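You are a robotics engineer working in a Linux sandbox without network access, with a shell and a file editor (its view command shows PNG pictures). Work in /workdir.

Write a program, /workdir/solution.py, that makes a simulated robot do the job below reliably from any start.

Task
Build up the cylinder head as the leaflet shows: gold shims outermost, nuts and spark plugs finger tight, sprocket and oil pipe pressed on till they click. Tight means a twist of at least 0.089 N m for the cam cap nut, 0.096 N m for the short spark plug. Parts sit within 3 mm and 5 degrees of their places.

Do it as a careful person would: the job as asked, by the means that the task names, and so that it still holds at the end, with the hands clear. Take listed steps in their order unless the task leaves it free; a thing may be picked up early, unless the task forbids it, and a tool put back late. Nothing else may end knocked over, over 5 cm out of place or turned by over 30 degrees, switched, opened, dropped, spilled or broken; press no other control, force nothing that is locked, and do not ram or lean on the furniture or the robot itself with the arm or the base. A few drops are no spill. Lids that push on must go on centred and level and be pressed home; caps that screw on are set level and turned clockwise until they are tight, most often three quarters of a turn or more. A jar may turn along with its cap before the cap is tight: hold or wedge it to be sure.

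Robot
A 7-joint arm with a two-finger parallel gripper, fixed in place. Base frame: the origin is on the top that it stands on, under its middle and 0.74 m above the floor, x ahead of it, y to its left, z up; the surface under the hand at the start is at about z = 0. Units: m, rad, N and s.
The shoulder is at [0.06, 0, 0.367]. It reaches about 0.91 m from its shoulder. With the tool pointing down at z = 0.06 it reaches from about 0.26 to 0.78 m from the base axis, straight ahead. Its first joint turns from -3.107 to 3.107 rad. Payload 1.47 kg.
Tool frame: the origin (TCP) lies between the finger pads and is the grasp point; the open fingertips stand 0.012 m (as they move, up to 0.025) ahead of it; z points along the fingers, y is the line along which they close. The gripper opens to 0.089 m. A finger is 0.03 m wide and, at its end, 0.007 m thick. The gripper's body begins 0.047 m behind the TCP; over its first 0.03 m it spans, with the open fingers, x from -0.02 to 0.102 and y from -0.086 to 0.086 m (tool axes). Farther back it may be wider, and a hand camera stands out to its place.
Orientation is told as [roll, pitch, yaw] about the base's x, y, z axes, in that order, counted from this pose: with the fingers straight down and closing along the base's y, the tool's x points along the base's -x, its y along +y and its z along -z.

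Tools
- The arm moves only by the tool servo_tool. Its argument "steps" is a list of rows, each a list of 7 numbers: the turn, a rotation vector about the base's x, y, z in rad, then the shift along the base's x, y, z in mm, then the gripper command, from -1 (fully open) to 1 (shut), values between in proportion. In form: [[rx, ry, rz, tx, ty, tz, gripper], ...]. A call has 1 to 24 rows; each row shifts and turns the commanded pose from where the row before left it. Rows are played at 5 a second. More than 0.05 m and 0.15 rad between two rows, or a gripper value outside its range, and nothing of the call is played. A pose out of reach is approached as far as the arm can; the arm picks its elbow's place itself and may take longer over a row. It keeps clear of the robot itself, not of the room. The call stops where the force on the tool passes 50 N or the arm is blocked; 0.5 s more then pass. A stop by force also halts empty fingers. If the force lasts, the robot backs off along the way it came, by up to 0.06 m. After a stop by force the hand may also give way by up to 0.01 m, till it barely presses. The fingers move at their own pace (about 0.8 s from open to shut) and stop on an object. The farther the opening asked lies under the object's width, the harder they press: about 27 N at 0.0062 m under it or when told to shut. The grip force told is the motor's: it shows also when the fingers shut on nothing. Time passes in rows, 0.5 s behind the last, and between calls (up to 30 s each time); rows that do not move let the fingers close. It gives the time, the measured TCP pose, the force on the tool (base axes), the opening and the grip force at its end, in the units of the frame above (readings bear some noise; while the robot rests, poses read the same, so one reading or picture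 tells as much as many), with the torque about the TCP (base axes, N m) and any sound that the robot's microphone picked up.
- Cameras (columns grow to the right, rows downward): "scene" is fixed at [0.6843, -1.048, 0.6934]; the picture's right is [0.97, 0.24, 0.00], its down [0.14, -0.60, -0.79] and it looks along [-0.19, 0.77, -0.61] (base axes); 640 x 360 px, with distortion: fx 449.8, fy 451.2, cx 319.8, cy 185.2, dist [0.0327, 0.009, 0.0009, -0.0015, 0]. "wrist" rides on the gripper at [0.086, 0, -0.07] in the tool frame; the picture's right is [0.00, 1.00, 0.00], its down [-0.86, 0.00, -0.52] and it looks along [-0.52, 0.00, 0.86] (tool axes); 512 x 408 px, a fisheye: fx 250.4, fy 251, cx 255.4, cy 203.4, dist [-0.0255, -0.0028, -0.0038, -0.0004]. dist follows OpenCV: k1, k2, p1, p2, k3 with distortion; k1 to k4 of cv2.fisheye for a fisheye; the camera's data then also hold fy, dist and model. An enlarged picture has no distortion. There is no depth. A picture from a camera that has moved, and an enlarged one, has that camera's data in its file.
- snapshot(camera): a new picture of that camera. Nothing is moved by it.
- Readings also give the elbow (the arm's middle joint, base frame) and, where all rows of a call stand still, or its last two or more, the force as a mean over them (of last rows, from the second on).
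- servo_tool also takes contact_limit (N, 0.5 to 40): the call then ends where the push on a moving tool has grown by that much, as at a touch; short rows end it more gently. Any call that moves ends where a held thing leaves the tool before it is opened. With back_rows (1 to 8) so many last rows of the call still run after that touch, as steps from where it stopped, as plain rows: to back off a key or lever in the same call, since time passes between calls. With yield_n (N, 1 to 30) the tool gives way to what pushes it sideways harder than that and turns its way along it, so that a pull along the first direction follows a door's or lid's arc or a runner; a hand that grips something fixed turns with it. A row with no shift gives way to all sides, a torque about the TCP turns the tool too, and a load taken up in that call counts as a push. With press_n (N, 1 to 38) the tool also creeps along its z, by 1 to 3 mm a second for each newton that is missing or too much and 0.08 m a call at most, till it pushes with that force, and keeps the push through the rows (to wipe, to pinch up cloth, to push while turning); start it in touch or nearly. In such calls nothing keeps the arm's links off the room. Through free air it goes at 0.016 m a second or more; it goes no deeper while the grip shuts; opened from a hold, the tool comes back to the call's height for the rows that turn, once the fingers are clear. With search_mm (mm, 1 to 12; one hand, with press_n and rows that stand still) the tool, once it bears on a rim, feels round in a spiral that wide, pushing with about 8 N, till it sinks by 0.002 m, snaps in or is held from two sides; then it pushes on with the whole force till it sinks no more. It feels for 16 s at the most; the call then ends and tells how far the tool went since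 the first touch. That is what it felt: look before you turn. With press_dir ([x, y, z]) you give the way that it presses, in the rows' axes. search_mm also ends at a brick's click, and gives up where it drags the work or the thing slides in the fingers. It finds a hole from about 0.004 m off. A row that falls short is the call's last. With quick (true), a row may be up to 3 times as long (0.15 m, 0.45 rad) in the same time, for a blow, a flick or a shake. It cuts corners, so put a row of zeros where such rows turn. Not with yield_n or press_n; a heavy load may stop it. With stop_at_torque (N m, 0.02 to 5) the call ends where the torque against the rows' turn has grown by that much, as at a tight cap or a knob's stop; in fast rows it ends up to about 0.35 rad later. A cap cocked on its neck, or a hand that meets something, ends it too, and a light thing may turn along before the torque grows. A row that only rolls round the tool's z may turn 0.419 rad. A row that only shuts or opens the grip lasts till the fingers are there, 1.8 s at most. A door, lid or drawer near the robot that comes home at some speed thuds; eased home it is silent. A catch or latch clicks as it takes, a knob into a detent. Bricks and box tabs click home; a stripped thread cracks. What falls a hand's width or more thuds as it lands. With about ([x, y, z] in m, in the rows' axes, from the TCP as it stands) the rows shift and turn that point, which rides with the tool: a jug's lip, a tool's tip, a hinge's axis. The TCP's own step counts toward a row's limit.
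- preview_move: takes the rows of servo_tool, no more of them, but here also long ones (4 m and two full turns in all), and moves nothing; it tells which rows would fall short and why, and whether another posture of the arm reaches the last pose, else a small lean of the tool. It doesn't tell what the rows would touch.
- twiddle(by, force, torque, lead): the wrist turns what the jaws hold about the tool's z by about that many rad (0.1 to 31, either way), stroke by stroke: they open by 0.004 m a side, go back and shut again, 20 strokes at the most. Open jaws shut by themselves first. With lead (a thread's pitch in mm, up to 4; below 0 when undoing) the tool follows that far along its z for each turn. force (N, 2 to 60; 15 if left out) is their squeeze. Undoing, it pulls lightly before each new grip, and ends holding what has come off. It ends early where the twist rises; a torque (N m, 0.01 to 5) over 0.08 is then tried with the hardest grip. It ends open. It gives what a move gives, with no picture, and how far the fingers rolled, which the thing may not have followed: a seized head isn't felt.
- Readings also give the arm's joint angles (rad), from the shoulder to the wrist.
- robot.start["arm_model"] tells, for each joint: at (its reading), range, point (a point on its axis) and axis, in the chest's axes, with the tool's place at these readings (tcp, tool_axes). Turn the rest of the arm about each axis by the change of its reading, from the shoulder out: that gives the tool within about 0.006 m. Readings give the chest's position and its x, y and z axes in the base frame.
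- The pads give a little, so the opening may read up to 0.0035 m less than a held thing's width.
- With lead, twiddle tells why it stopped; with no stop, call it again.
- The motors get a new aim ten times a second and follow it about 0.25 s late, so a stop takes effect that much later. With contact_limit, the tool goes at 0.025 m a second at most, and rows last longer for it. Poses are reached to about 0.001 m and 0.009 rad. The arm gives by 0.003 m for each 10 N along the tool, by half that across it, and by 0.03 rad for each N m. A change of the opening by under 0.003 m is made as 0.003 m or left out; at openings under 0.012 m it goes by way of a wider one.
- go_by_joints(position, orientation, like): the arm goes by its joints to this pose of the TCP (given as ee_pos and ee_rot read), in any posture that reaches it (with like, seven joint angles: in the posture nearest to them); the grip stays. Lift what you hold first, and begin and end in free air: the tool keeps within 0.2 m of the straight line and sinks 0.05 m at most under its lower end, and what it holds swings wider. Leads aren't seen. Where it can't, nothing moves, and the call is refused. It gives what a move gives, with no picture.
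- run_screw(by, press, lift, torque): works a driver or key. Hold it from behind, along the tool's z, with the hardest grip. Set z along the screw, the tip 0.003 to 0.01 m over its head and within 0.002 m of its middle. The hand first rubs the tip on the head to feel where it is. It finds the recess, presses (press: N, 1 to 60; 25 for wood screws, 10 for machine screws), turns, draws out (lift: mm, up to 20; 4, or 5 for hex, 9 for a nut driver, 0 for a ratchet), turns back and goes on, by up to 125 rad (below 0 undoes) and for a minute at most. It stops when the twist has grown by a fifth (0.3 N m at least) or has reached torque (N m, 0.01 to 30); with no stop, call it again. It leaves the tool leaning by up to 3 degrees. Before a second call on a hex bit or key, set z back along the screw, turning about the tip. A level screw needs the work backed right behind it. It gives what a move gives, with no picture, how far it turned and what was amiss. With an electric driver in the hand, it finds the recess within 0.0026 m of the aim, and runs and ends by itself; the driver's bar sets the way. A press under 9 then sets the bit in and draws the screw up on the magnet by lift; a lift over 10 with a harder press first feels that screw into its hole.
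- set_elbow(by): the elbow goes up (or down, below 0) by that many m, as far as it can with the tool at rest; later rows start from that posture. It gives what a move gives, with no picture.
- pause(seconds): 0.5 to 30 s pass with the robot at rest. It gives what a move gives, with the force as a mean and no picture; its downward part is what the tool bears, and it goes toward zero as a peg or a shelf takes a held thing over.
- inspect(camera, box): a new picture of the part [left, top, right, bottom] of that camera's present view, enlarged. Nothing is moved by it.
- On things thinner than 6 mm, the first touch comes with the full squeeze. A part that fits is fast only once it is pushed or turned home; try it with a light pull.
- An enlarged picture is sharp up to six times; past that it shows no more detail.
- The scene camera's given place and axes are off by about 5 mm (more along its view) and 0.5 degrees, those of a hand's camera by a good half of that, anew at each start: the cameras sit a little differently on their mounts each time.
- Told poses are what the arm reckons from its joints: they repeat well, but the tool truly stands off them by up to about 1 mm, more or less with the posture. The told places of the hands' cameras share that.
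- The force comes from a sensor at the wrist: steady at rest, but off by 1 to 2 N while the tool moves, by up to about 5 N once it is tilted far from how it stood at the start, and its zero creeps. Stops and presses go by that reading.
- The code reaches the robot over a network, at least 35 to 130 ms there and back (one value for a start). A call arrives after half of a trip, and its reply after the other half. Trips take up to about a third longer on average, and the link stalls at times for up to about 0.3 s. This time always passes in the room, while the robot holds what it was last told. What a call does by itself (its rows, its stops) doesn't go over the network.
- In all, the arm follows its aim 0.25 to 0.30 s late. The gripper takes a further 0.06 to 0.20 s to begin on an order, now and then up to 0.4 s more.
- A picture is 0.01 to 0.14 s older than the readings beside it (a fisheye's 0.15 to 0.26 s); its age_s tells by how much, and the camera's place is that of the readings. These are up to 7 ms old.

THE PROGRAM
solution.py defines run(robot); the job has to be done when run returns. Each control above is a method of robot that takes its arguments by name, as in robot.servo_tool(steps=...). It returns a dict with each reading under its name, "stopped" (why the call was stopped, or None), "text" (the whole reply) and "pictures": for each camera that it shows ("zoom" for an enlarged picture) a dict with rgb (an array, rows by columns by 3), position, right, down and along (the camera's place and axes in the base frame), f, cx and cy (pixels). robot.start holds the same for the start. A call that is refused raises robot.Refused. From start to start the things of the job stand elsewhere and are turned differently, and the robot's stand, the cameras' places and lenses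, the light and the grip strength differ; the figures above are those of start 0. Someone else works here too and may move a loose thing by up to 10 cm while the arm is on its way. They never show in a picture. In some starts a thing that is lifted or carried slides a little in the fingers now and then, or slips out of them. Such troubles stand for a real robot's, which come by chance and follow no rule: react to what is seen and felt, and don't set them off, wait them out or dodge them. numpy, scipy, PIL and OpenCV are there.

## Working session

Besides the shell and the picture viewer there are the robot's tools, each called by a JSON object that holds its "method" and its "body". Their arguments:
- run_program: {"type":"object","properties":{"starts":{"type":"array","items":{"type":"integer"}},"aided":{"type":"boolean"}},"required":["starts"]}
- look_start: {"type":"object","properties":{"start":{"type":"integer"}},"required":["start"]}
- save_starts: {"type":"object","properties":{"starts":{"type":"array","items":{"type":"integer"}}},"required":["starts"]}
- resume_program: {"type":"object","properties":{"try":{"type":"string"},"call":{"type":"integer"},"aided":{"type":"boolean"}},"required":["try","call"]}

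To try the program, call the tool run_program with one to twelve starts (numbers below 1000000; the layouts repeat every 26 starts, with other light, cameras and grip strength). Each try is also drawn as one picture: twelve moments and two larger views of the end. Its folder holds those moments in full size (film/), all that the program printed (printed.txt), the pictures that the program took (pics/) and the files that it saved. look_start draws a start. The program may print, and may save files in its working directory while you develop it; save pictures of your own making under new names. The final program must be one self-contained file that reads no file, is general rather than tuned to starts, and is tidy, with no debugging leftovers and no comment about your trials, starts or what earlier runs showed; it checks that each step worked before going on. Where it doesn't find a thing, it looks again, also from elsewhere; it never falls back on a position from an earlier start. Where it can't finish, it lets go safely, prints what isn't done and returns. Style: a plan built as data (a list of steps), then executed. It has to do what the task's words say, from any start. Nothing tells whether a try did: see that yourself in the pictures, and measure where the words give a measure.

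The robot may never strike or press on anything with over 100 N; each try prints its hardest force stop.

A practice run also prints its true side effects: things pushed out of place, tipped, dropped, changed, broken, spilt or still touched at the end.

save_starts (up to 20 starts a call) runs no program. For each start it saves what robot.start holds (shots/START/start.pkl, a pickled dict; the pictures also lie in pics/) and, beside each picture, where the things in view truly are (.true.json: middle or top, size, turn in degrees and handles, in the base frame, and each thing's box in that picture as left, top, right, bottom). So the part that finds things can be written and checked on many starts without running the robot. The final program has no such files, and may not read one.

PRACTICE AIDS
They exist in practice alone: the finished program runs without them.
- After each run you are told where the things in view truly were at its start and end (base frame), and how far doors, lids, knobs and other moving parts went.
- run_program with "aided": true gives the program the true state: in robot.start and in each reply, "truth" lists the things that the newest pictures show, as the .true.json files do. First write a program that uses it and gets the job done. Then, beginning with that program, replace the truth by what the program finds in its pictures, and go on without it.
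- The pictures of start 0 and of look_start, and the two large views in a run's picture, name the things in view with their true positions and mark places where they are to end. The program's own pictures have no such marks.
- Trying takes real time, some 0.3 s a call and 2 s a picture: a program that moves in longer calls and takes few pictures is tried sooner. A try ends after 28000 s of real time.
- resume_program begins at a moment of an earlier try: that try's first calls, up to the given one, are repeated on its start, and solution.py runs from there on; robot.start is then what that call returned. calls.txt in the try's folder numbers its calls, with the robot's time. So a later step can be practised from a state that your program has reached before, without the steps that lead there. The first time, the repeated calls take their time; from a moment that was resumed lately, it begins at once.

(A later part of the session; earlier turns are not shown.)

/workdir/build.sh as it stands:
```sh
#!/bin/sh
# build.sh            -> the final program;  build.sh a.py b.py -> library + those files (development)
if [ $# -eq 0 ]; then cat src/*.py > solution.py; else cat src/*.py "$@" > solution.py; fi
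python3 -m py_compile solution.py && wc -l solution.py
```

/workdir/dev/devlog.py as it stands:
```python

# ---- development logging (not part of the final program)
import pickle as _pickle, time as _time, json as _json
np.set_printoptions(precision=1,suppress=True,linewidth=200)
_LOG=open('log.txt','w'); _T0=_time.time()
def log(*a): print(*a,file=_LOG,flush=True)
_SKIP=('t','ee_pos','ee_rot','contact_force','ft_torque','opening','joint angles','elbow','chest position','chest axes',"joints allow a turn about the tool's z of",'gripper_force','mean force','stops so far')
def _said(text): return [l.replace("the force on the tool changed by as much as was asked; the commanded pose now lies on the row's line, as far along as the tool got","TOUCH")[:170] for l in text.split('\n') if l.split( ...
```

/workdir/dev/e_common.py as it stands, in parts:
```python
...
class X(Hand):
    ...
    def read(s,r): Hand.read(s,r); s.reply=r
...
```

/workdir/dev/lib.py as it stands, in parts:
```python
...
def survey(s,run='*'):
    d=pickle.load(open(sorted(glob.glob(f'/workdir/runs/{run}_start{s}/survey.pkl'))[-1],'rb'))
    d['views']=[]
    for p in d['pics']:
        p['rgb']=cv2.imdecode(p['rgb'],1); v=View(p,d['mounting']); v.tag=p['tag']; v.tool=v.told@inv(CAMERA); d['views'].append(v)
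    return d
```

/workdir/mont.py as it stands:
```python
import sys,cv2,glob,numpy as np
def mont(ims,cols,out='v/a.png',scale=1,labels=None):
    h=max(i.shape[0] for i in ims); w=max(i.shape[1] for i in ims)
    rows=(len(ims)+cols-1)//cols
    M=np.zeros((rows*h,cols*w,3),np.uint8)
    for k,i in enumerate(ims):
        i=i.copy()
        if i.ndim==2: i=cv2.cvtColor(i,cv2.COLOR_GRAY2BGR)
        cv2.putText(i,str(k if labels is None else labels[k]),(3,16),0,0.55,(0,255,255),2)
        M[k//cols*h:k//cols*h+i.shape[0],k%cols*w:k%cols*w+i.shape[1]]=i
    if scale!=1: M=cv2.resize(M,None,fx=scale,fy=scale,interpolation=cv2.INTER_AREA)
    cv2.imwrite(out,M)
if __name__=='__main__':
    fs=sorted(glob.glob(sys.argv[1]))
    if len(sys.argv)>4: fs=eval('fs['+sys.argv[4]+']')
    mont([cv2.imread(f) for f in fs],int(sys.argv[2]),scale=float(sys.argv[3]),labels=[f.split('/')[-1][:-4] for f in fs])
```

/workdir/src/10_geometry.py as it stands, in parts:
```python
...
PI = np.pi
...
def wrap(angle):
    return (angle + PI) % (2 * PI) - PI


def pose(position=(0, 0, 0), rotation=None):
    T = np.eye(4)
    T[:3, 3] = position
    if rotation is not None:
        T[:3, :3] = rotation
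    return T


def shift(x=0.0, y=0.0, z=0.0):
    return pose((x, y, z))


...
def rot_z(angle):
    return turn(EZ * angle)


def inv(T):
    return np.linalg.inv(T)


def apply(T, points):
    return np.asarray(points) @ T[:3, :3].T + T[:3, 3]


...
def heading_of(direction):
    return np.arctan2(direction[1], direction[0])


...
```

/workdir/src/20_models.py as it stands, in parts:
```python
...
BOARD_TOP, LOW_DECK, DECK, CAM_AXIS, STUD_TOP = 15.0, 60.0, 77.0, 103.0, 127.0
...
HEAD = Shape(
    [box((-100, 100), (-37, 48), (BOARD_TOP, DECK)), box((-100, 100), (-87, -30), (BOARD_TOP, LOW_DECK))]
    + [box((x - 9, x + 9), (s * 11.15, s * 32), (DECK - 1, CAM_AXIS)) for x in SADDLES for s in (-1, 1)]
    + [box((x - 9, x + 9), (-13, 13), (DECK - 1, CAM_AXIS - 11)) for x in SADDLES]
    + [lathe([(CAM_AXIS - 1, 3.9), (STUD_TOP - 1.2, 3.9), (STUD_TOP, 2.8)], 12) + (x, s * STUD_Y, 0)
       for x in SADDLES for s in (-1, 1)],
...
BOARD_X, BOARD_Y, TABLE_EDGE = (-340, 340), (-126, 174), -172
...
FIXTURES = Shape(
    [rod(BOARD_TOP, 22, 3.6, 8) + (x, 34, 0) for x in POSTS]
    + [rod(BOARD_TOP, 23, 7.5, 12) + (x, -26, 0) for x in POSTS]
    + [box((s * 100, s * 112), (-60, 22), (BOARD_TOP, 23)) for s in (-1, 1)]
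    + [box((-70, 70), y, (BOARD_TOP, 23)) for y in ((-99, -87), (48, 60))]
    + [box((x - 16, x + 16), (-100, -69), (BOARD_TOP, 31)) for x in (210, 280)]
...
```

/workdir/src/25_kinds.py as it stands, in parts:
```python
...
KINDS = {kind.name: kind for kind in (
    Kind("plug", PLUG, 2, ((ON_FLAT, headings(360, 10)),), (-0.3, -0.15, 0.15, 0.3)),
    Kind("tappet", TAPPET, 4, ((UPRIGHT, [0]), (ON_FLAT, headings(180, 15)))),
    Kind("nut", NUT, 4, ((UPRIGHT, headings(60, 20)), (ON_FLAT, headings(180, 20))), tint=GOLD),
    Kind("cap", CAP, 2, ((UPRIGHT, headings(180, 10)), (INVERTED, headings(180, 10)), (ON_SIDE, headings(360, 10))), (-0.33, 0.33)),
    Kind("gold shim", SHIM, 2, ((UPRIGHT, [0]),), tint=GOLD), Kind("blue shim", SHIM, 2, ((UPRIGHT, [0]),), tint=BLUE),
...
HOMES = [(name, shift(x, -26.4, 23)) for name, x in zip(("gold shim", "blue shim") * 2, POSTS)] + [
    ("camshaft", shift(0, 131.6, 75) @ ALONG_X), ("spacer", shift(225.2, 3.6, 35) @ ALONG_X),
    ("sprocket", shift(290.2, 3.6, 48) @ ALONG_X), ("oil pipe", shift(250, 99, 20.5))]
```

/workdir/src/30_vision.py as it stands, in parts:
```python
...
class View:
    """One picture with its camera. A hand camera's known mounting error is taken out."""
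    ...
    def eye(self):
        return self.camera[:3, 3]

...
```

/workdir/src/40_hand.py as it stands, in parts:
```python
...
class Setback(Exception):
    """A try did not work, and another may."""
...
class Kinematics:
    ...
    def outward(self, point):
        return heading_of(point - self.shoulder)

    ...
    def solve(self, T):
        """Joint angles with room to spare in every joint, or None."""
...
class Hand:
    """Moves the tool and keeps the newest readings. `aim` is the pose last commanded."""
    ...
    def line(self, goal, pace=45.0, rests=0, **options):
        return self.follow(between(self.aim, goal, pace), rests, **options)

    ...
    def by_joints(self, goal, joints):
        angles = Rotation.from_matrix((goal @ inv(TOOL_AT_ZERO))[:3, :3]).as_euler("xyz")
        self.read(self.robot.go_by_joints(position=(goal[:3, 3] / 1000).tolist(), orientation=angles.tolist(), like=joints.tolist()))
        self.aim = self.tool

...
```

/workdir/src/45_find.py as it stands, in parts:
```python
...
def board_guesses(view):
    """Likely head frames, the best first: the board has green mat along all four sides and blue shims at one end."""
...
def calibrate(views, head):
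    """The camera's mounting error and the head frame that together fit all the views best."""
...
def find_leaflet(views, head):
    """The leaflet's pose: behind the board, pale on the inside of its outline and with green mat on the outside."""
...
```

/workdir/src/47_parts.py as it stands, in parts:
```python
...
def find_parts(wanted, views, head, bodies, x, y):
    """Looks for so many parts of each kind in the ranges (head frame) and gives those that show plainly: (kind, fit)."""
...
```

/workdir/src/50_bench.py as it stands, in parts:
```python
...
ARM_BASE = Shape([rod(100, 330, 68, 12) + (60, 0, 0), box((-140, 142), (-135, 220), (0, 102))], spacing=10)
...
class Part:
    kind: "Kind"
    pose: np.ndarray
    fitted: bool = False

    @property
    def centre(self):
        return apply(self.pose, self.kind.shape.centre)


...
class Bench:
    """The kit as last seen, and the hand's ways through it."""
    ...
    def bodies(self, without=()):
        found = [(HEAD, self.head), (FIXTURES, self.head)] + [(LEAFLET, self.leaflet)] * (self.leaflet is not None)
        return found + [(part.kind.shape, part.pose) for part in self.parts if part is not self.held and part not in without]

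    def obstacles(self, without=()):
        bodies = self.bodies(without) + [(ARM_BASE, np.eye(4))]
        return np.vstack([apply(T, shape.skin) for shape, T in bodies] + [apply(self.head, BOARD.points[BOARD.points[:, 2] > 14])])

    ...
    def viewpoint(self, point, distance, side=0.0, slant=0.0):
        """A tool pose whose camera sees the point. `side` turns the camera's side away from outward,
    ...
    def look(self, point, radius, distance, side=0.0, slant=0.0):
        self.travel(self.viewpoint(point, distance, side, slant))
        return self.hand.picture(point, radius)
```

{"method": "resume_program", "body": {"try": "011_start1", "call": 136, "aided": true}}

```text
start 1: the program ran to its end; ended at 658 s after 72 calls; force stops 0; side effects: none; picture: runs/016_start1/film.png
truly, at the start (base frame, m): bucket tappet middle [0.395, -0.503, 0.027], turned -99.0 degrees; gold valve shim middle [0.485, -0.575, 0.025], turned 90.0 degrees; bucket tappet middle [0.369, -0.332, 0.027], turned 49.0 degrees; blue valve shim middle [0.485, -0.528, 0.025], turned 90.0 degrees; bucket tappet middle [0.299, -0.379, 0.027], turned -2.0 degrees; blue valve shim middle [0.485, -0.434, 0.025], turned 90.0 degrees; bucket tappet middle [0.583, -0.269, 0.027], turned 125.0 degrees; gold valve shim middle [0.485, -0.481, 0.025], turned 90.0 degrees; twin camshaft middle [0.327, -0.251, 0.075], turned -79.0 degrees; cam bearing cap middle [0.44, -0.428, 0.025], turned -4.0 degrees; cam bearing cap middle [0.313, -0.45, 0.025], turned 8.0 degrees; thrust spacer middle [0.455, -0.045, 0.035], turned -180.0 degrees; cam cap nut middle [0.399, -0.621, 0.007], turned -153.0 degrees; cam cap nut middle [0.438, -0.604, 0.022], turned -146.0 degrees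; cam cap nut middle [0.365, -0.402, 0.022], turned 87.0 degrees; cam cap nut middle [0.593, -0.15, 0.007], turned 89.0 degrees
truly, at the end (base frame, m): bucket tappet middle [0.458, -0.347, 0.075], turned -99.0 degrees; gold valve shim middle [0.458, -0.347, 0.088], turned 92.0 degrees; bucket tappet middle [0.458, -0.292, 0.075], turned 137.0 degrees; blue valve shim middle [0.458, -0.292, 0.088], turned 90.0 degrees; bucket tappet middle [0.373, -0.356, 0.027], turned -6.0 degrees; twin camshaft middle [0.458, -0.252, 0.103], turned 0.0 degrees; cam bearing cap middle [0.458, -0.32, 0.113], turned -90.0 degrees; cam bearing cap middle [0.458, -0.22, 0.113], turned -90.0 degrees; thrust spacer middle [0.458, -0.161, 0.102], turned 180.0 degrees; cam cap nut middle [0.399, -0.621, 0.007], turned -153.0 degrees; cam cap nut middle [0.481, -0.32, 0.126], turned 1.0 degrees; cam cap nut middle [0.593, -0.15, 0.007], turned 89.0 degrees; cam sprocket middle [0.458, -0.148, 0.103], turned 0.0 degrees; copper oil pipe middle [0.36, -0.02, 0.047], turned 90.0 degrees; short spark plug middle [0.601, 0.036, 0.01], turned 5.0 degrees; short spark plug middle [0.522, -0.32, 0.085], turned 155.0 degrees
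```

```bash
cd /workdir && cut -c1-230 runs/016_start1/log.txt; python3 mont.py 'runs/016_start1/pics/*zoom*.png' 5 0.6
```

```text
on t 463.6 uvz [109.7   0.3 123.4] err [0. 0. 0.] w 28.0 F [1.  1.3 0. ] M [-60. -30.  10.] ['stopped in row 9: TOUCH']
sprocket grip t 471.9 uvz [290.6   3.4  61.9] err [ 0.4 -0.2 -0.1] w 54.8 F [0.3 0.3 0.1] M [-0. 50. 20.] []
hover t 474.5 uvz [146.1  -0.5 117.3] err [ 0.1 -0.7  0.3] w 54.8 F [-0.   0.2 -0.7] M [-40.  -0.  10.] []
on t 476.8 uvz [122.1   0.5 117.2] err [0. 0. 0.] w 54.8 F [ 0.7  1.2 -0.9] M [  20.  -20. -100.] ['heard: snap', 'stopped in row 7: TOUCH']
push t 478.4 uvz [122.1   0.4 117.2] err [ 1.  -0.1  0. ] w 54.8 F [ 1.4  2.  -2.2] M [  90.   30. -130.] []
push t 479.8 uvz [122.1   0.4 117.2] err [ 2.  -0.1  0. ] w 54.8 F [ 2.9  1.7 -2.4] M [  50.   10. -180.] []
push t 481.3 uvz [122.1   0.3 117.3] err [ 3.  -0.2  0.1] w 54.8 F [ 4.   3.2 -1.2] M [  60.   10. -200.] []
push t 482.8 uvz [122.    0.2 117.3] err [ 3.9 -0.3  0.1] w 54.8 F [ 5.2  2.4 -1.8] M [  70.  -10. -240.] []
push t 484.2 uvz [122.    0.2 117.3] err [ 4.9 -0.3  0.1] w 54.8 F [ 7.4  3.5 -0.7] M [  40.  -50. -270.] []
push t 485.7 uvz [121.9   0.2 117.3] err [ 5.8 -0.3  0.1] w 54.8 F [ 8.8  2.6 -0.9] M [  80.  -40. -270.] []
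push t 487.1 uvz [121.8   0.2 117.2] err [ 6.7 -0.3  0. ] w 54.8 F [9.5 4.3 0.2] M [  60.  -70. -250.] []
push t 488.6 uvz [121.7   0.2 117.2] err [ 7.6 -0.3  0. ] w 54.8 F [10.7  3.7  0. ] M [  60.  -80. -220.] []
    twin camshaft [ 18.2   0.6 103. ] 0.0 90 [0.085, 0.122]
    thrust spacer [109.2   0.6 102. ] 179.0 90 [0.088, 0.117]
    cam sprocket [122.2  -0.4 103. ] 3.0 90 [0.075, 0.131]
ease t 489.8 uvz [121.7   0.2 117.2] err [-0.3  0.   0. ] w 54.8 F [10.6  3.5  0. ] M [  90. -100. -210.] []
    thrust spacer [109.2   0.6 102. ] 180.0 90 [0.088, 0.117]
    cam sprocket [122.2   0.6 103. ] 0.0 90 [0.075, 0.131]
ik [-0.   1.1 -0.   1.2 -0.2  1.3 -0.3]
pre t 499.0 uvz [ 205.1 -165.1   84. ] err [-0.3  0.4  0.7] w 25.6 F [ 0.2 -0.4  0.2] M [40. 10. 20.] []
plug 0.5626246615305054 [0.  0.4 2.8]
at t 501.8 uvz [ 198.1 -144.8   40.6] err [ 0.3 -0.2  0.6] w 25.6 F [ 0.1 -0.5  0.2] M [50.  0. 20.] []
grip t 503.1 uvz [ 198.2 -144.7   40.4] err [ 0.4 -0.1  0.4] w 12.0 F [ 0.2 -0.4  0.2] M [40. 10. 20.] []
lift t 504.3 uvz [ 197.9 -144.4  100.3] err [0.1 0.2 0.3] w 12.0 F [ 0.3  0.  -0.1] M [-40.  -0.  30.] []
inhand 0.635913299770065 [ 0.7  0.8 -0. ] [ 0.2 -0.3 -0. ]
goal [-1.   1.   0.1  1.4  0.9  1.4 -2.4]
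hover t 509.9 uvz [-63.  -56.5 121.1] err [0.6 0.2 0.3] w 12.0 F [ 1.1 -0.3 -1.4] M [-40. -20. -30.] []
rel 0.6182304208532262 0.6763224643637041 [-51.2 -64.8  66.6] [-0.8 -0.1 57. ]
down t 513.4 uvz [-62.5 -55.6 111.5] err [0. 0. 0.] w 12.0 F [ 0.7  0.1 -0.5] M [-70. -70. -40.] ['stopped in row 8: TOUCH']
    short spark plug [ 306.2 -142.4   10. ] 5.0 90 [0.0, 0.021]
open t 514.8 uvz [-62.6 -55.8 111.4] err [-0.1 -0.2 -0.1] w 23.2 F [ 0.1 -0.9 -1.1] M [-60. -50. -40.] []
    short spark plug [ 306.2 -142.4   10. ] 5.0 90 [0.0, 0.021]
    short spark plug [ 306.2 -142.4   10. ] 5.0 90 [0.0, 0.021]
stands 0.6306384511287118 [-51.  -63.9  53.6] [ 0.2  2.6 56.9]
over t 526.2 uvz [-49.6 -63.  122.7] err [ 0.4  1.  -0.3] w 23.6 F [ 0.1  0.  -0.1] M [10. 20. 20.] []
grip t 527.4 uvz [-49.9 -63.2 122.6] err [ 0.1  0.8 -0.4] w 11.2 F [-0.4 -1.2  0. ] M [-30.  10.  10.] []
twiddle t 556.6 uvz [-49.8 -63.4 120.6] err [0. 0. 0.] w 18.0 F [-0.2  0.5  0.1] M [-70. -30.  20.] ['fingers rolled: 7.994', 'strokes: 4']
    short spark plug [ 306.2 -142.4   10. ] 5.0 90 [0.0, 0.021]
twiddle t 593.6 uvz [-49.6 -63.5 118.9] err [0. 0. 0.] w 17.6 F [-0.   0.1 -0.1] M [-20. -10.  10.] ['fingers rolled: 7.994', 'strokes: 4']
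    short spark plug [ 306.2 -142.4   10. ] 5.0 90 [0.0, 0.021]
twiddle t 623.2 uvz [-49.8 -62.6 117. ] err [0. 0. 0.] w 17.6 F [ 0.2 -0.2  0.1] M [30. 20. 10.] ['fingers rolled: 7.994', 'strokes: 4']
    short spark plug [ 306.2 -142.4   10. ] 5.0 90 [0.0, 0.021]
    short spark plug [-49.8 -63.4  85. ] -133.0 0 [0.048, 0.122]
twiddle t 656.9 uvz [-50.3 -63.5 117.4] err [0. 0. 0.] w 17.6 F [-0.1 -0.  -0.2] M [  0. -30.  10.] ['fingers rolled: 3.526', 'strokes: 4', 'stopped: the twist at the wrist rose to the torque asked for']
    short spark plug [ 306.2 -142.4   10. ] 5.0 90 [0.0, 0.021]
    short spark plug [-49.8 -63.4  85. ] 155.0 0 [0.048, 0.122]
```

View /workdir/v/a.png

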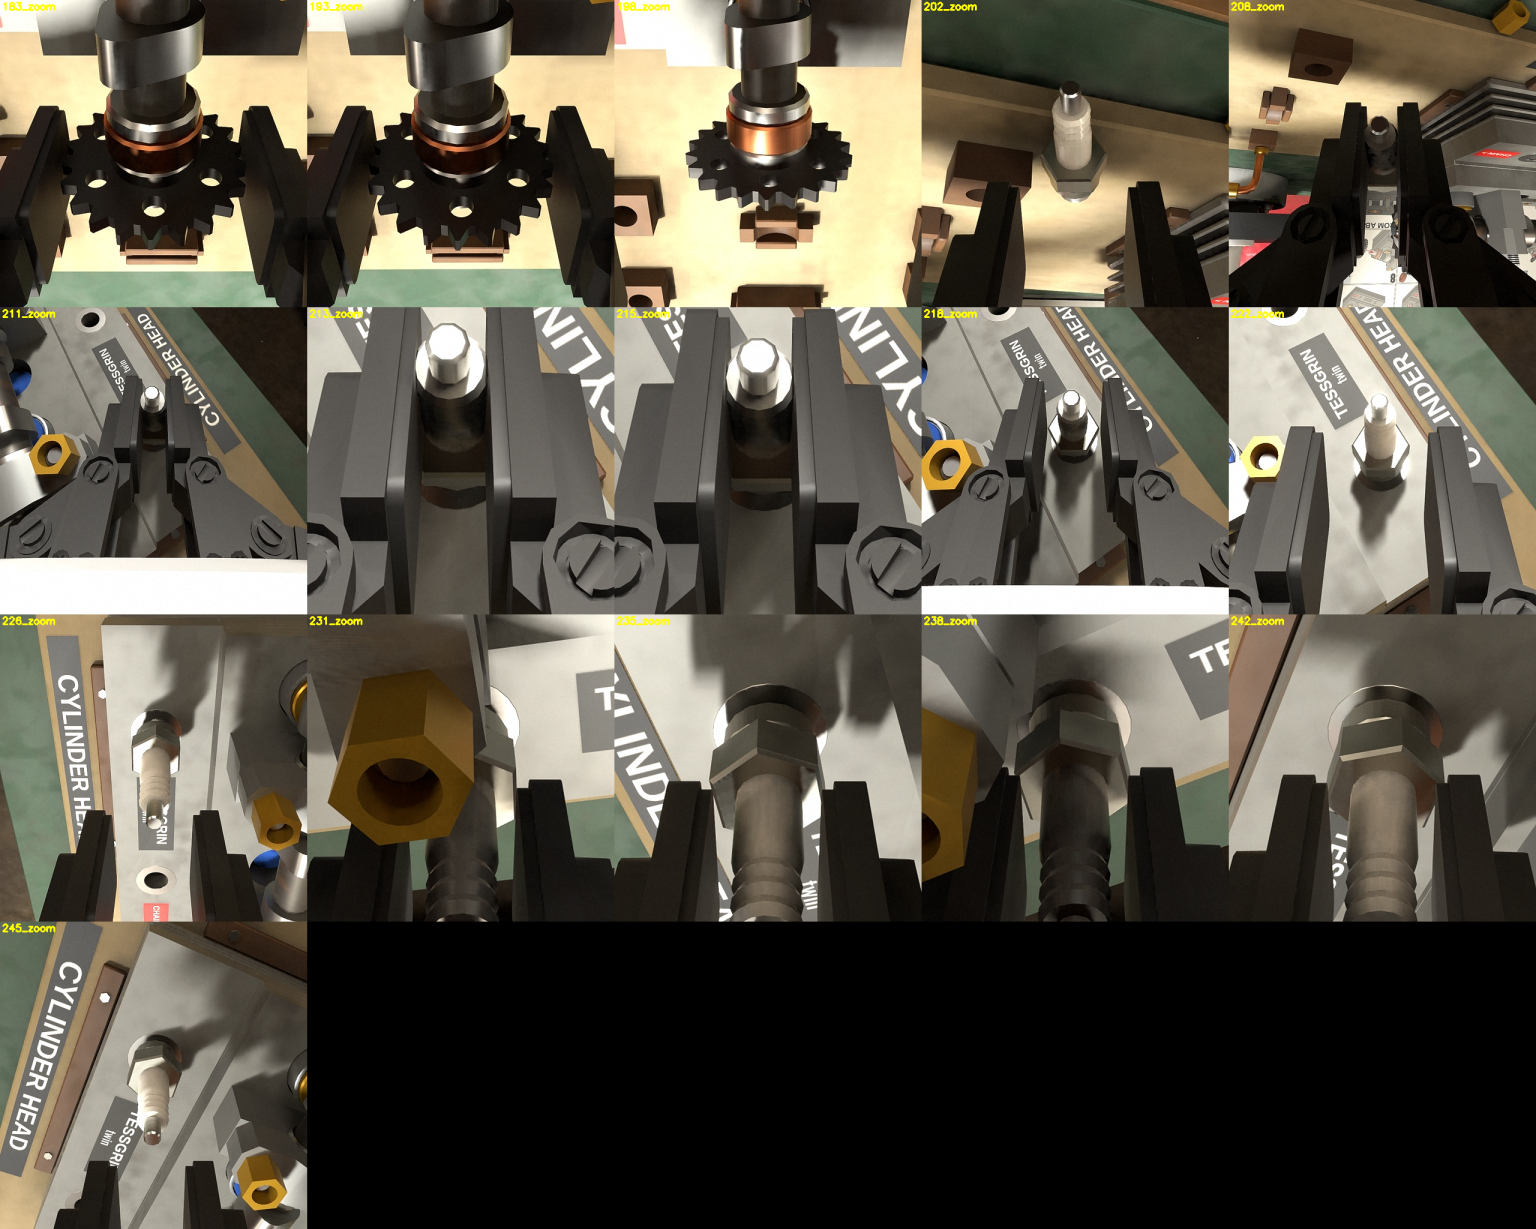

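```bash
cd /workdir
cat > src/55_scout.py <<'E'

# ---------------------------------------------------------------- looking around

SEARCH_AREA = (-400, 400), (TABLE_EDGE + 2, 230)
STATIONS = [(0, -90), (160, -90), (320, -90), (320, 135), (160, 135), (0, 135), (-160, 135), (-320, 135), (-320, -90), (-160, -90)]


class Scout:
    """Finds the kit and keeps the bench's picture of it up to date."""

    def __init__(self, bench):
        self.bench, self.hand = bench, bench.hand

    def find_head(self):
        bench, hand = self.bench, self.hand
        hand.line(shift(z=max(0, 345 - hand.aim[2, 3])) @ hand.aim)
        for bench.head in board_guesses(View(hand.robot.start["pictures"]["scene"])):
            middle = apply(bench.head, (0, -20, DECK))
            above = bench.viewpoint(middle, 400)
            hand.by_joints(above, hand.arm.solve(above))
            views = [hand.picture(middle, 160)]
            fit = find_head(views[0], bench.head)
            if fit.match > 0.55:
                bench.head = shift(*fit.pose[:2, 3]) @ rot_z(heading_of(fit.pose[:, 0]))
                views += [bench.look(apply(bench.head, (0, -20, DECK)), 125, 240, *way) for way in ((1.7, -0.3), (-1.7, 0.1))]
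                hand.mounting, bench.head = calibrate(views, bench.head)
                return
        raise Setback("the cylinder head was not found")

    def survey(self, side=0.0):
        bench, views, wide = self.bench, [], []
        for u, v in STATIONS:
            views.append(bench.look(apply(bench.head, (u, v, BOARD_TOP)), 165, 355, side))
            if bench.leaflet is None and v > 0 and abs(u) < 200:
                wide.append(self.hand.picture(apply(bench.head, (u, 270, BOARD_TOP)), 260))
        if wide:
            bench.leaflet = find_leaflet(wide, bench.head)
            bench.parts = [Part(KINDS[name], bench.head @ T) for name, T in HOMES]
        self.take_stock(views, *SEARCH_AREA)

    def take_stock(self, views, x, y):
        bench = self.bench
        wanted = {kind: kind.count - sum(part.kind is kind for part in bench.parts) for kind in KINDS.values() if kind.rests}
        for kind, fit in find_parts({kind: n for kind, n in wanted.items() if n}, views, bench.head, bench.bodies(), x, y):
            bench.parts.append(Part(kind, fit.pose))
E
python3 - <<'E'
p='/workdir/src/50_bench.py'; s=open(p).read()
s=s.replace('kind: "Kind"','kind: Kind').replace("found = [(HEAD, self.head), (FIXTURES, self.head)] +","found = [(HEAD, self.head), (FIXTURES, self.head), (ARM_BASE, np.eye(4))] +").replace("""        bodies = self.bodies(without) + [(ARM_BASE, np.eye(4))]
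        return np.vstack([apply(T, shape.skin) for shape, T in bodies] +""","""        return np.vstack([apply(T, shape.skin) for shape, T in self.bodies(without)] +""")
open(p,'w').write(s)
E
cat > dev/e5.py <<'E'

def run(robot):
    hand=Hand(robot); b=Bench(hand); sc=Scout(b); out=dict(start=dict(robot.start),pics=[])
    pic=hand.picture; tag=['cal']
    def picture(p,r):
        view=pic(p,r); out['pics'].append(dict(tag=tag[0] if r!=260 else 'leaf',rgb=cv2.imencode('.png',view.rgb)[1],position=view.told[:3,3]/1000,right=view.told[:3,0],down=view.told[:3,1],along=view.told[:3,2],f=view.focal[0],cx=view.middle[0],cy=view.middle[1])); return view
    hand.picture=picture
    sc.find_head(); tag[0]='survey'; sc.survey(); out.update(head=b.head,mounting=hand.mounting,leaflet=b.leaflet,parts=[(p.kind.name,p.pose) for p in b.parts])
    log([(p.kind.name,apply(inv(b.head),p.centre).round().tolist(),round(p.pose[2,2],1)) for p in b.parts[8:]])
    for i,p in enumerate(b.parts):
        odd=abs(p.pose[2,2]-1)>.01 and i>=8
        if odd or p.kind.name=='camshaft' or (p.kind.name=='nut' and p.centre[2]<10) or i==[q.kind.name for q in b.parts].index('tappet'):
            tag[0]='p%d'%i; h=heading_of(p.pose[:,2]) if abs(p.pose[2,2])<.5 else heading_of(p.pose[:,0])
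            if p.kind.name!='tappet': h+=1.2
            for end in (0,PI):
                side=wrap(h+end-hand.arm.outward(p.centre)); slant=.6
                if abs(side)>2.2: side=wrap(side+PI); slant=-.6
                try: b.look(p.centre,max(30,p.kind.shape.radius+10),190,side,-slant)
                except Setback as e: log('fail',i,e,_said(hand.text))
    _pickle.dump(out,open('survey.pkl','wb'))
E
./build.sh dev/devlog.py dev/e5.py
```

```text
1091 solution.py
```

{"method": "run_program", "body": {"starts": [13,18,20,34]}}

```text
start 13: the program ran to its end; ended at 121 s after 70 calls; force stops 0; side effects: none; picture: runs/017_start13/film.png
truly, at the start (base frame, m): bucket tappet middle [0.558, -0.609, 0.013], turned -94.0 degrees; gold valve shim middle [0.435, -0.625, 0.025], turned 90.0 degrees; bucket tappet middle [0.553, -0.355, 0.012], turned 44.0 degrees; blue valve shim middle [0.435, -0.578, 0.025], turned 90.0 degrees; bucket tappet middle [0.562, -0.25, 0.013], turned -90.0 degrees; blue valve shim middle [0.435, -0.484, 0.025], turned 90.0 degrees; bucket tappet middle [0.324, -0.416, 0.027], turned -36.0 degrees; gold valve shim middle [0.435, -0.531, 0.025], turned 90.0 degrees; twin camshaft middle [0.277, -0.301, 0.075], turned -59.0 degrees; cam bearing cap middle [0.552, -0.541, 0.009], turned 102.0 degrees; cam bearing cap middle [0.252, -0.512, 0.025], turned 172.0 degrees; thrust spacer middle [0.405, -0.095, 0.035], turned -180.0 degrees; cam cap nut middle [0.375, -0.625, 0.022], turned 90.0 degrees; cam cap nut middle [0.388, -0.676, 0.007], turned 54.0 degrees; cam cap nut middle [0.398, -0.511, 0.022], turned 99.0 degrees; cam cap nut middle [0.532, -0.479, 0.022], turned 103.0 degrees
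truly, at the end (base frame, m): bucket tappet middle [0.558, -0.609, 0.013], turned -94.0 degrees; gold valve shim middle [0.435, -0.625, 0.025], turned 90.0 degrees; bucket tappet middle [0.553, -0.355, 0.012], turned 44.0 degrees; blue valve shim middle [0.435, -0.578, 0.025], turned 90.0 degrees; bucket tappet middle [0.562, -0.25, 0.013], turned -90.0 degrees; blue valve shim middle [0.435, -0.484, 0.025], turned 90.0 degrees; bucket tappet middle [0.324, -0.416, 0.027], turned -36.0 degrees; gold valve shim middle [0.435, -0.531, 0.025], turned 90.0 degrees; twin camshaft middle [0.277, -0.301, 0.075], turned -59.0 degrees; cam bearing cap middle [0.552, -0.541, 0.009], turned 102.0 degrees; cam bearing cap middle [0.252, -0.512, 0.025], turned 172.0 degrees; thrust spacer middle [0.405, -0.095, 0.035], turned -180.0 degrees; cam cap nut middle [0.375, -0.625, 0.022], turned 90.0 degrees; cam cap nut middle [0.388, -0.676, 0.007], turned 54.0 degrees; cam cap nut middle [0.398, -0.511, 0.022], turned 99.0 degrees; cam cap nut middle [0.532, -0.479, 0.022], turned 103.0 degrees

start 18: the program ran to its end; ended at 123 s after 69 calls; force stops 0; side effects: none; picture: runs/017_start18/film.png
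truly, at the start (base frame, m): bucket tappet middle [0.478, -0.674, 0.027], turned 21.0 degrees; gold valve shim middle [0.385, -0.675, 0.025], turned 90.0 degrees; bucket tappet middle [0.273, -0.6, 0.027], turned 68.0 degrees; blue valve shim middle [0.385, -0.628, 0.025], turned 90.0 degrees; bucket tappet middle [0.3, -0.514, 0.027], turned -180.0 degrees; blue valve shim middle [0.385, -0.534, 0.025], turned 90.0 degrees; bucket tappet middle [0.501, -0.366, 0.012], turned -167.0 degrees; gold valve shim middle [0.385, -0.581, 0.025], turned 90.0 degrees; twin camshaft middle [0.227, -0.351, 0.075], turned -90.0 degrees; cam bearing cap middle [0.165, -0.685, 0.019], turned -76.0 degrees; cam bearing cap middle [0.207, -0.512, 0.025], turned 169.0 degrees; thrust spacer middle [0.355, -0.145, 0.035], turned -180.0 degrees; cam cap nut middle [0.279, -0.688, 0.022], turned -150.0 degrees; cam cap nut middle [0.356, -0.745, 0.007], turned -116.0 degrees; cam cap nut middle [0.212, -0.615, 0.022], turned 156.0 degrees; cam cap nut middle [0.501, -0.467, 0.007], turned -136.0 degrees
truly, at the end (base frame, m): bucket tappet middle [0.478, -0.674, 0.027], turned 21.0 degrees; gold valve shim middle [0.385, -0.675, 0.025], turned 90.0 degrees; bucket tappet middle [0.273, -0.6, 0.027], turned 68.0 degrees; blue valve shim middle [0.385, -0.628, 0.025], turned 90.0 degrees; bucket tappet middle [0.3, -0.514, 0.027], turned -180.0 degrees; blue valve shim middle [0.385, -0.534, 0.025], turned 90.0 degrees; bucket tappet middle [0.501, -0.366, 0.012], turned -167.0 degrees; gold valve shim middle [0.385, -0.581, 0.025], turned 90.0 degrees; twin camshaft middle [0.227, -0.351, 0.075], turned -90.0 degrees; cam bearing cap middle [0.165, -0.685, 0.019], turned -76.0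 degrees; cam bearing cap middle [0.207, -0.512, 0.025], turned 169.0 degrees; thrust spacer middle [0.355, -0.145, 0.035], turned -180.0 degrees; cam cap nut middle [0.279, -0.688, 0.022], turned -150.0 degrees; cam cap nut middle [0.356, -0.745, 0.007], turned -116.0 degrees; cam cap nut middle [0.212, -0.615, 0.022], turned 156.0 degrees; cam cap nut middle [0.501, -0.467, 0.007], turned -136.0 degrees

start 20: the program ran to its end; ended at 133 s after 65 calls; force stops 0; side effects: none; picture: runs/017_start20/film.png
truly, at the start (base frame, m): bucket tappet middle [0.562, -0.217, 0.012], turned -95.0 degrees; gold valve shim middle [0.361, -0.255, 0.025], turned 45.0 degrees; bucket tappet middle [0.637, -0.167, 0.013], turned -133.0 degrees; blue valve shim middle [0.394, -0.221, 0.025], turned 45.0 degrees; bucket tappet middle [0.38, -0.059, 0.027], turned 168.0 degrees; blue valve shim middle [0.46, -0.155, 0.025], turned 45.0 degrees; bucket tappet middle [0.3, -0.072, 0.027], turned 137.0 degrees; gold valve shim middle [0.427, -0.188, 0.025], turned 45.0 degrees; twin camshaft middle [0.478, 0.086, 0.075], turned -128.0 degrees; cam bearing cap middle [0.447, -0.343, 0.009], turned 124.0 degrees; cam bearing cap middle [0.402, -0.1, 0.025], turned 131.0 degrees; thrust spacer middle [0.714, 0.141, 0.035], turned 135.0 degrees; cam cap nut middle [0.275, -0.243, 0.007], turned 1.0 degrees; cam cap nut middle [0.329, -0.2, 0.022], turned -17.0 degrees; cam cap nut middle [0.476, -0.111, 0.022], turned 121.0 degrees; cam cap nut middle [0.554, 0.109, 0.022], turned -39.0 degrees
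truly, at the end (base frame, m): bucket tappet middle [0.562, -0.217, 0.012], turned -95.0 degrees; bucket tappet middle [0.637, -0.167, 0.013], turned -133.0 degrees; bucket tappet middle [0.38, -0.059, 0.027], turned 168.0 degrees; blue valve shim middle [0.46, -0.155, 0.025], turned 45.0 degrees; bucket tappet middle [0.3, -0.072, 0.027], turned 137.0 degrees; twin camshaft middle [0.478, 0.086, 0.075], turned -128.0 degrees; cam bearing cap middle [0.402, -0.1, 0.025], turned 131.0 degrees; thrust spacer middle [0.714, 0.141, 0.035], turned 135.0 degrees; cam cap nut middle [0.476, -0.111, 0.022], turned 121.0 degrees; cam cap nut middle [0.554, 0.109, 0.022], turned -39.0 degrees; cam sprocket middle [0.76, 0.187, 0.048], turned -45.0 degrees; copper oil pipe middle [0.665, 0.226, 0.047], turned 45.0 degrees; short spark plug middle [0.721, -0.039, 0.025], turned 54.0 degrees; short spark plug middle [0.614, 0.117, 0.025], turned 93.0 degrees; finned head casting middle [0.571, -0.034, 0.071], turned 45.0 degrees; cylinder head parts board middle [0.541, -0.004, 0.036], turned 45.0 degrees

start 34: the program ran to its end; ended at 115 s after 65 calls; force stops 0; side effects: none; picture: runs/017_start34/film.png
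truly, at the start (base frame, m): bucket tappet middle [0.648, -0.184, 0.027], turned -144.0 degrees; gold valve shim middle [0.75, -0.064, 0.025], turned 135.0 degrees; bucket tappet middle [0.71, 0.165, 0.013], turned -133.0 degrees; blue valve shim middle [0.716, -0.03, 0.025], turned 135.0 degrees; bucket tappet middle [0.809, 0.066, 0.013], turned 131.0 degrees; blue valve shim middle [0.65, 0.036, 0.025], turned 135.0 degrees; bucket tappet middle [0.626, 0.242, 0.014], turned 137.0 degrees; gold valve shim middle [0.683, 0.003, 0.025], turned 135.0 degrees; twin camshaft middle [0.409, 0.053, 0.075], turned -28.0 degrees; cam bearing cap middle [0.53, -0.096, 0.025], turned -34.0 degrees; cam bearing cap middle [0.51, -0.019, 0.025], turned -44.0 degrees; thrust spacer middle [0.354, 0.29, 0.035], turned -135.0 degrees; cam cap nut middle [0.697, -0.146, 0.022], turned 63.0 degrees; cam cap nut middle [0.769, -0.127, 0.007], turned 39.0 degrees; cam cap nut middle [0.614, -0.109, 0.022], turned -36.0 degrees; cam cap nut middle [0.38, 0.116, 0.022], turned 4.0 degrees
truly, at the end (base frame, m): bucket tappet middle [0.648, -0.184, 0.027], turned -144.0 degrees; gold valve shim middle [0.75, -0.064, 0.025], turned 135.0 degrees; bucket tappet middle [0.71, 0.165, 0.013], turned -133.0 degrees; blue valve shim middle [0.716, -0.03, 0.025], turned 135.0 degrees; bucket tappet middle [0.809, 0.066, 0.013], turned 131.0 degrees; blue valve shim middle [0.65, 0.036, 0.025], turned 135.0 degrees; bucket tappet middle [0.626, 0.242, 0.014], turned 137.0 degrees; gold valve shim middle [0.683, 0.003, 0.025], turned 135.0 degrees; twin camshaft middle [0.409, 0.053, 0.075], turned -28.0 degrees; cam bearing cap middle [0.53, -0.096, 0.025], turned -34.0 degrees;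 cam bearing cap middle [0.51, -0.019, 0.025], turned -44.0 degrees; thrust spacer middle [0.354, 0.29, 0.035], turned -135.0 degrees; cam cap nut middle [0.697, -0.146, 0.022], turned 63.0 degrees; cam cap nut middle [0.769, -0.127, 0.007], turned 39.0 degrees; cam cap nut middle [0.614, -0.109, 0.022], turned -36.0 degrees; cam cap nut middle [0.38, 0.116, 0.022], turned 4.0 degrees
```

```bash
cd /workdir; ls; ls src dev runs; wc -l src/*.py
```

```text
__pycache__
build.sh
dev
mont.py
pics
runs
shots
solution.py
src
start0
tab.py
v
dev:
arm1.py
devlog.py
e1.py
e2.py
e3.py
e4.py
e5.py
e_common.py
g1.py
g2.pkl
g2.py
g3.py
g4.py
g5.py
geo.py
lay.py
lib.py
par.sh
t1.py
t10.py
t11.py
t12.py
t13.py
t14.py
t15.py
t16.py
t17.py
t18.py
t19.py
t2.py
t20.py
t21.py
t22.py
t23.py
t24.py
t25.py
t25d.py
t26.py
t27.py
t3.py
t4.py
t5.py
t6.py
t7.py
t8.py
t9.py
truth.py
x0.py
x1.py

runs:
003_start1
004_start1
005_start1
006_start1
007_start1
008_start1
009_start1
010_start1
011_start1
012_start1
013_start0
013_start15
013_start24
013_start3
013_start6
013_start8
014_start1
014_start10
014_start11
014_start12
014_start4
014_start5
014_start7
014_start9
015_start1
016_start1
017_start13
017_start18
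017_start20
017_start34

src:
10_geometry.py
20_models.py
25_kinds.py
30_vision.py
40_hand.py
45_find.py
47_parts.py
50_bench.py
55_scout.py
  195 src/10_geometry.py
   61 src/20_models.py
   28 src/25_kinds.py
  235 src/30_vision.py
  193 src/40_hand.py
  110 src/45_find.py
   83 src/47_parts.py
  113 src/50_bench.py
   45 src/55_scout.py
 1063 total
```

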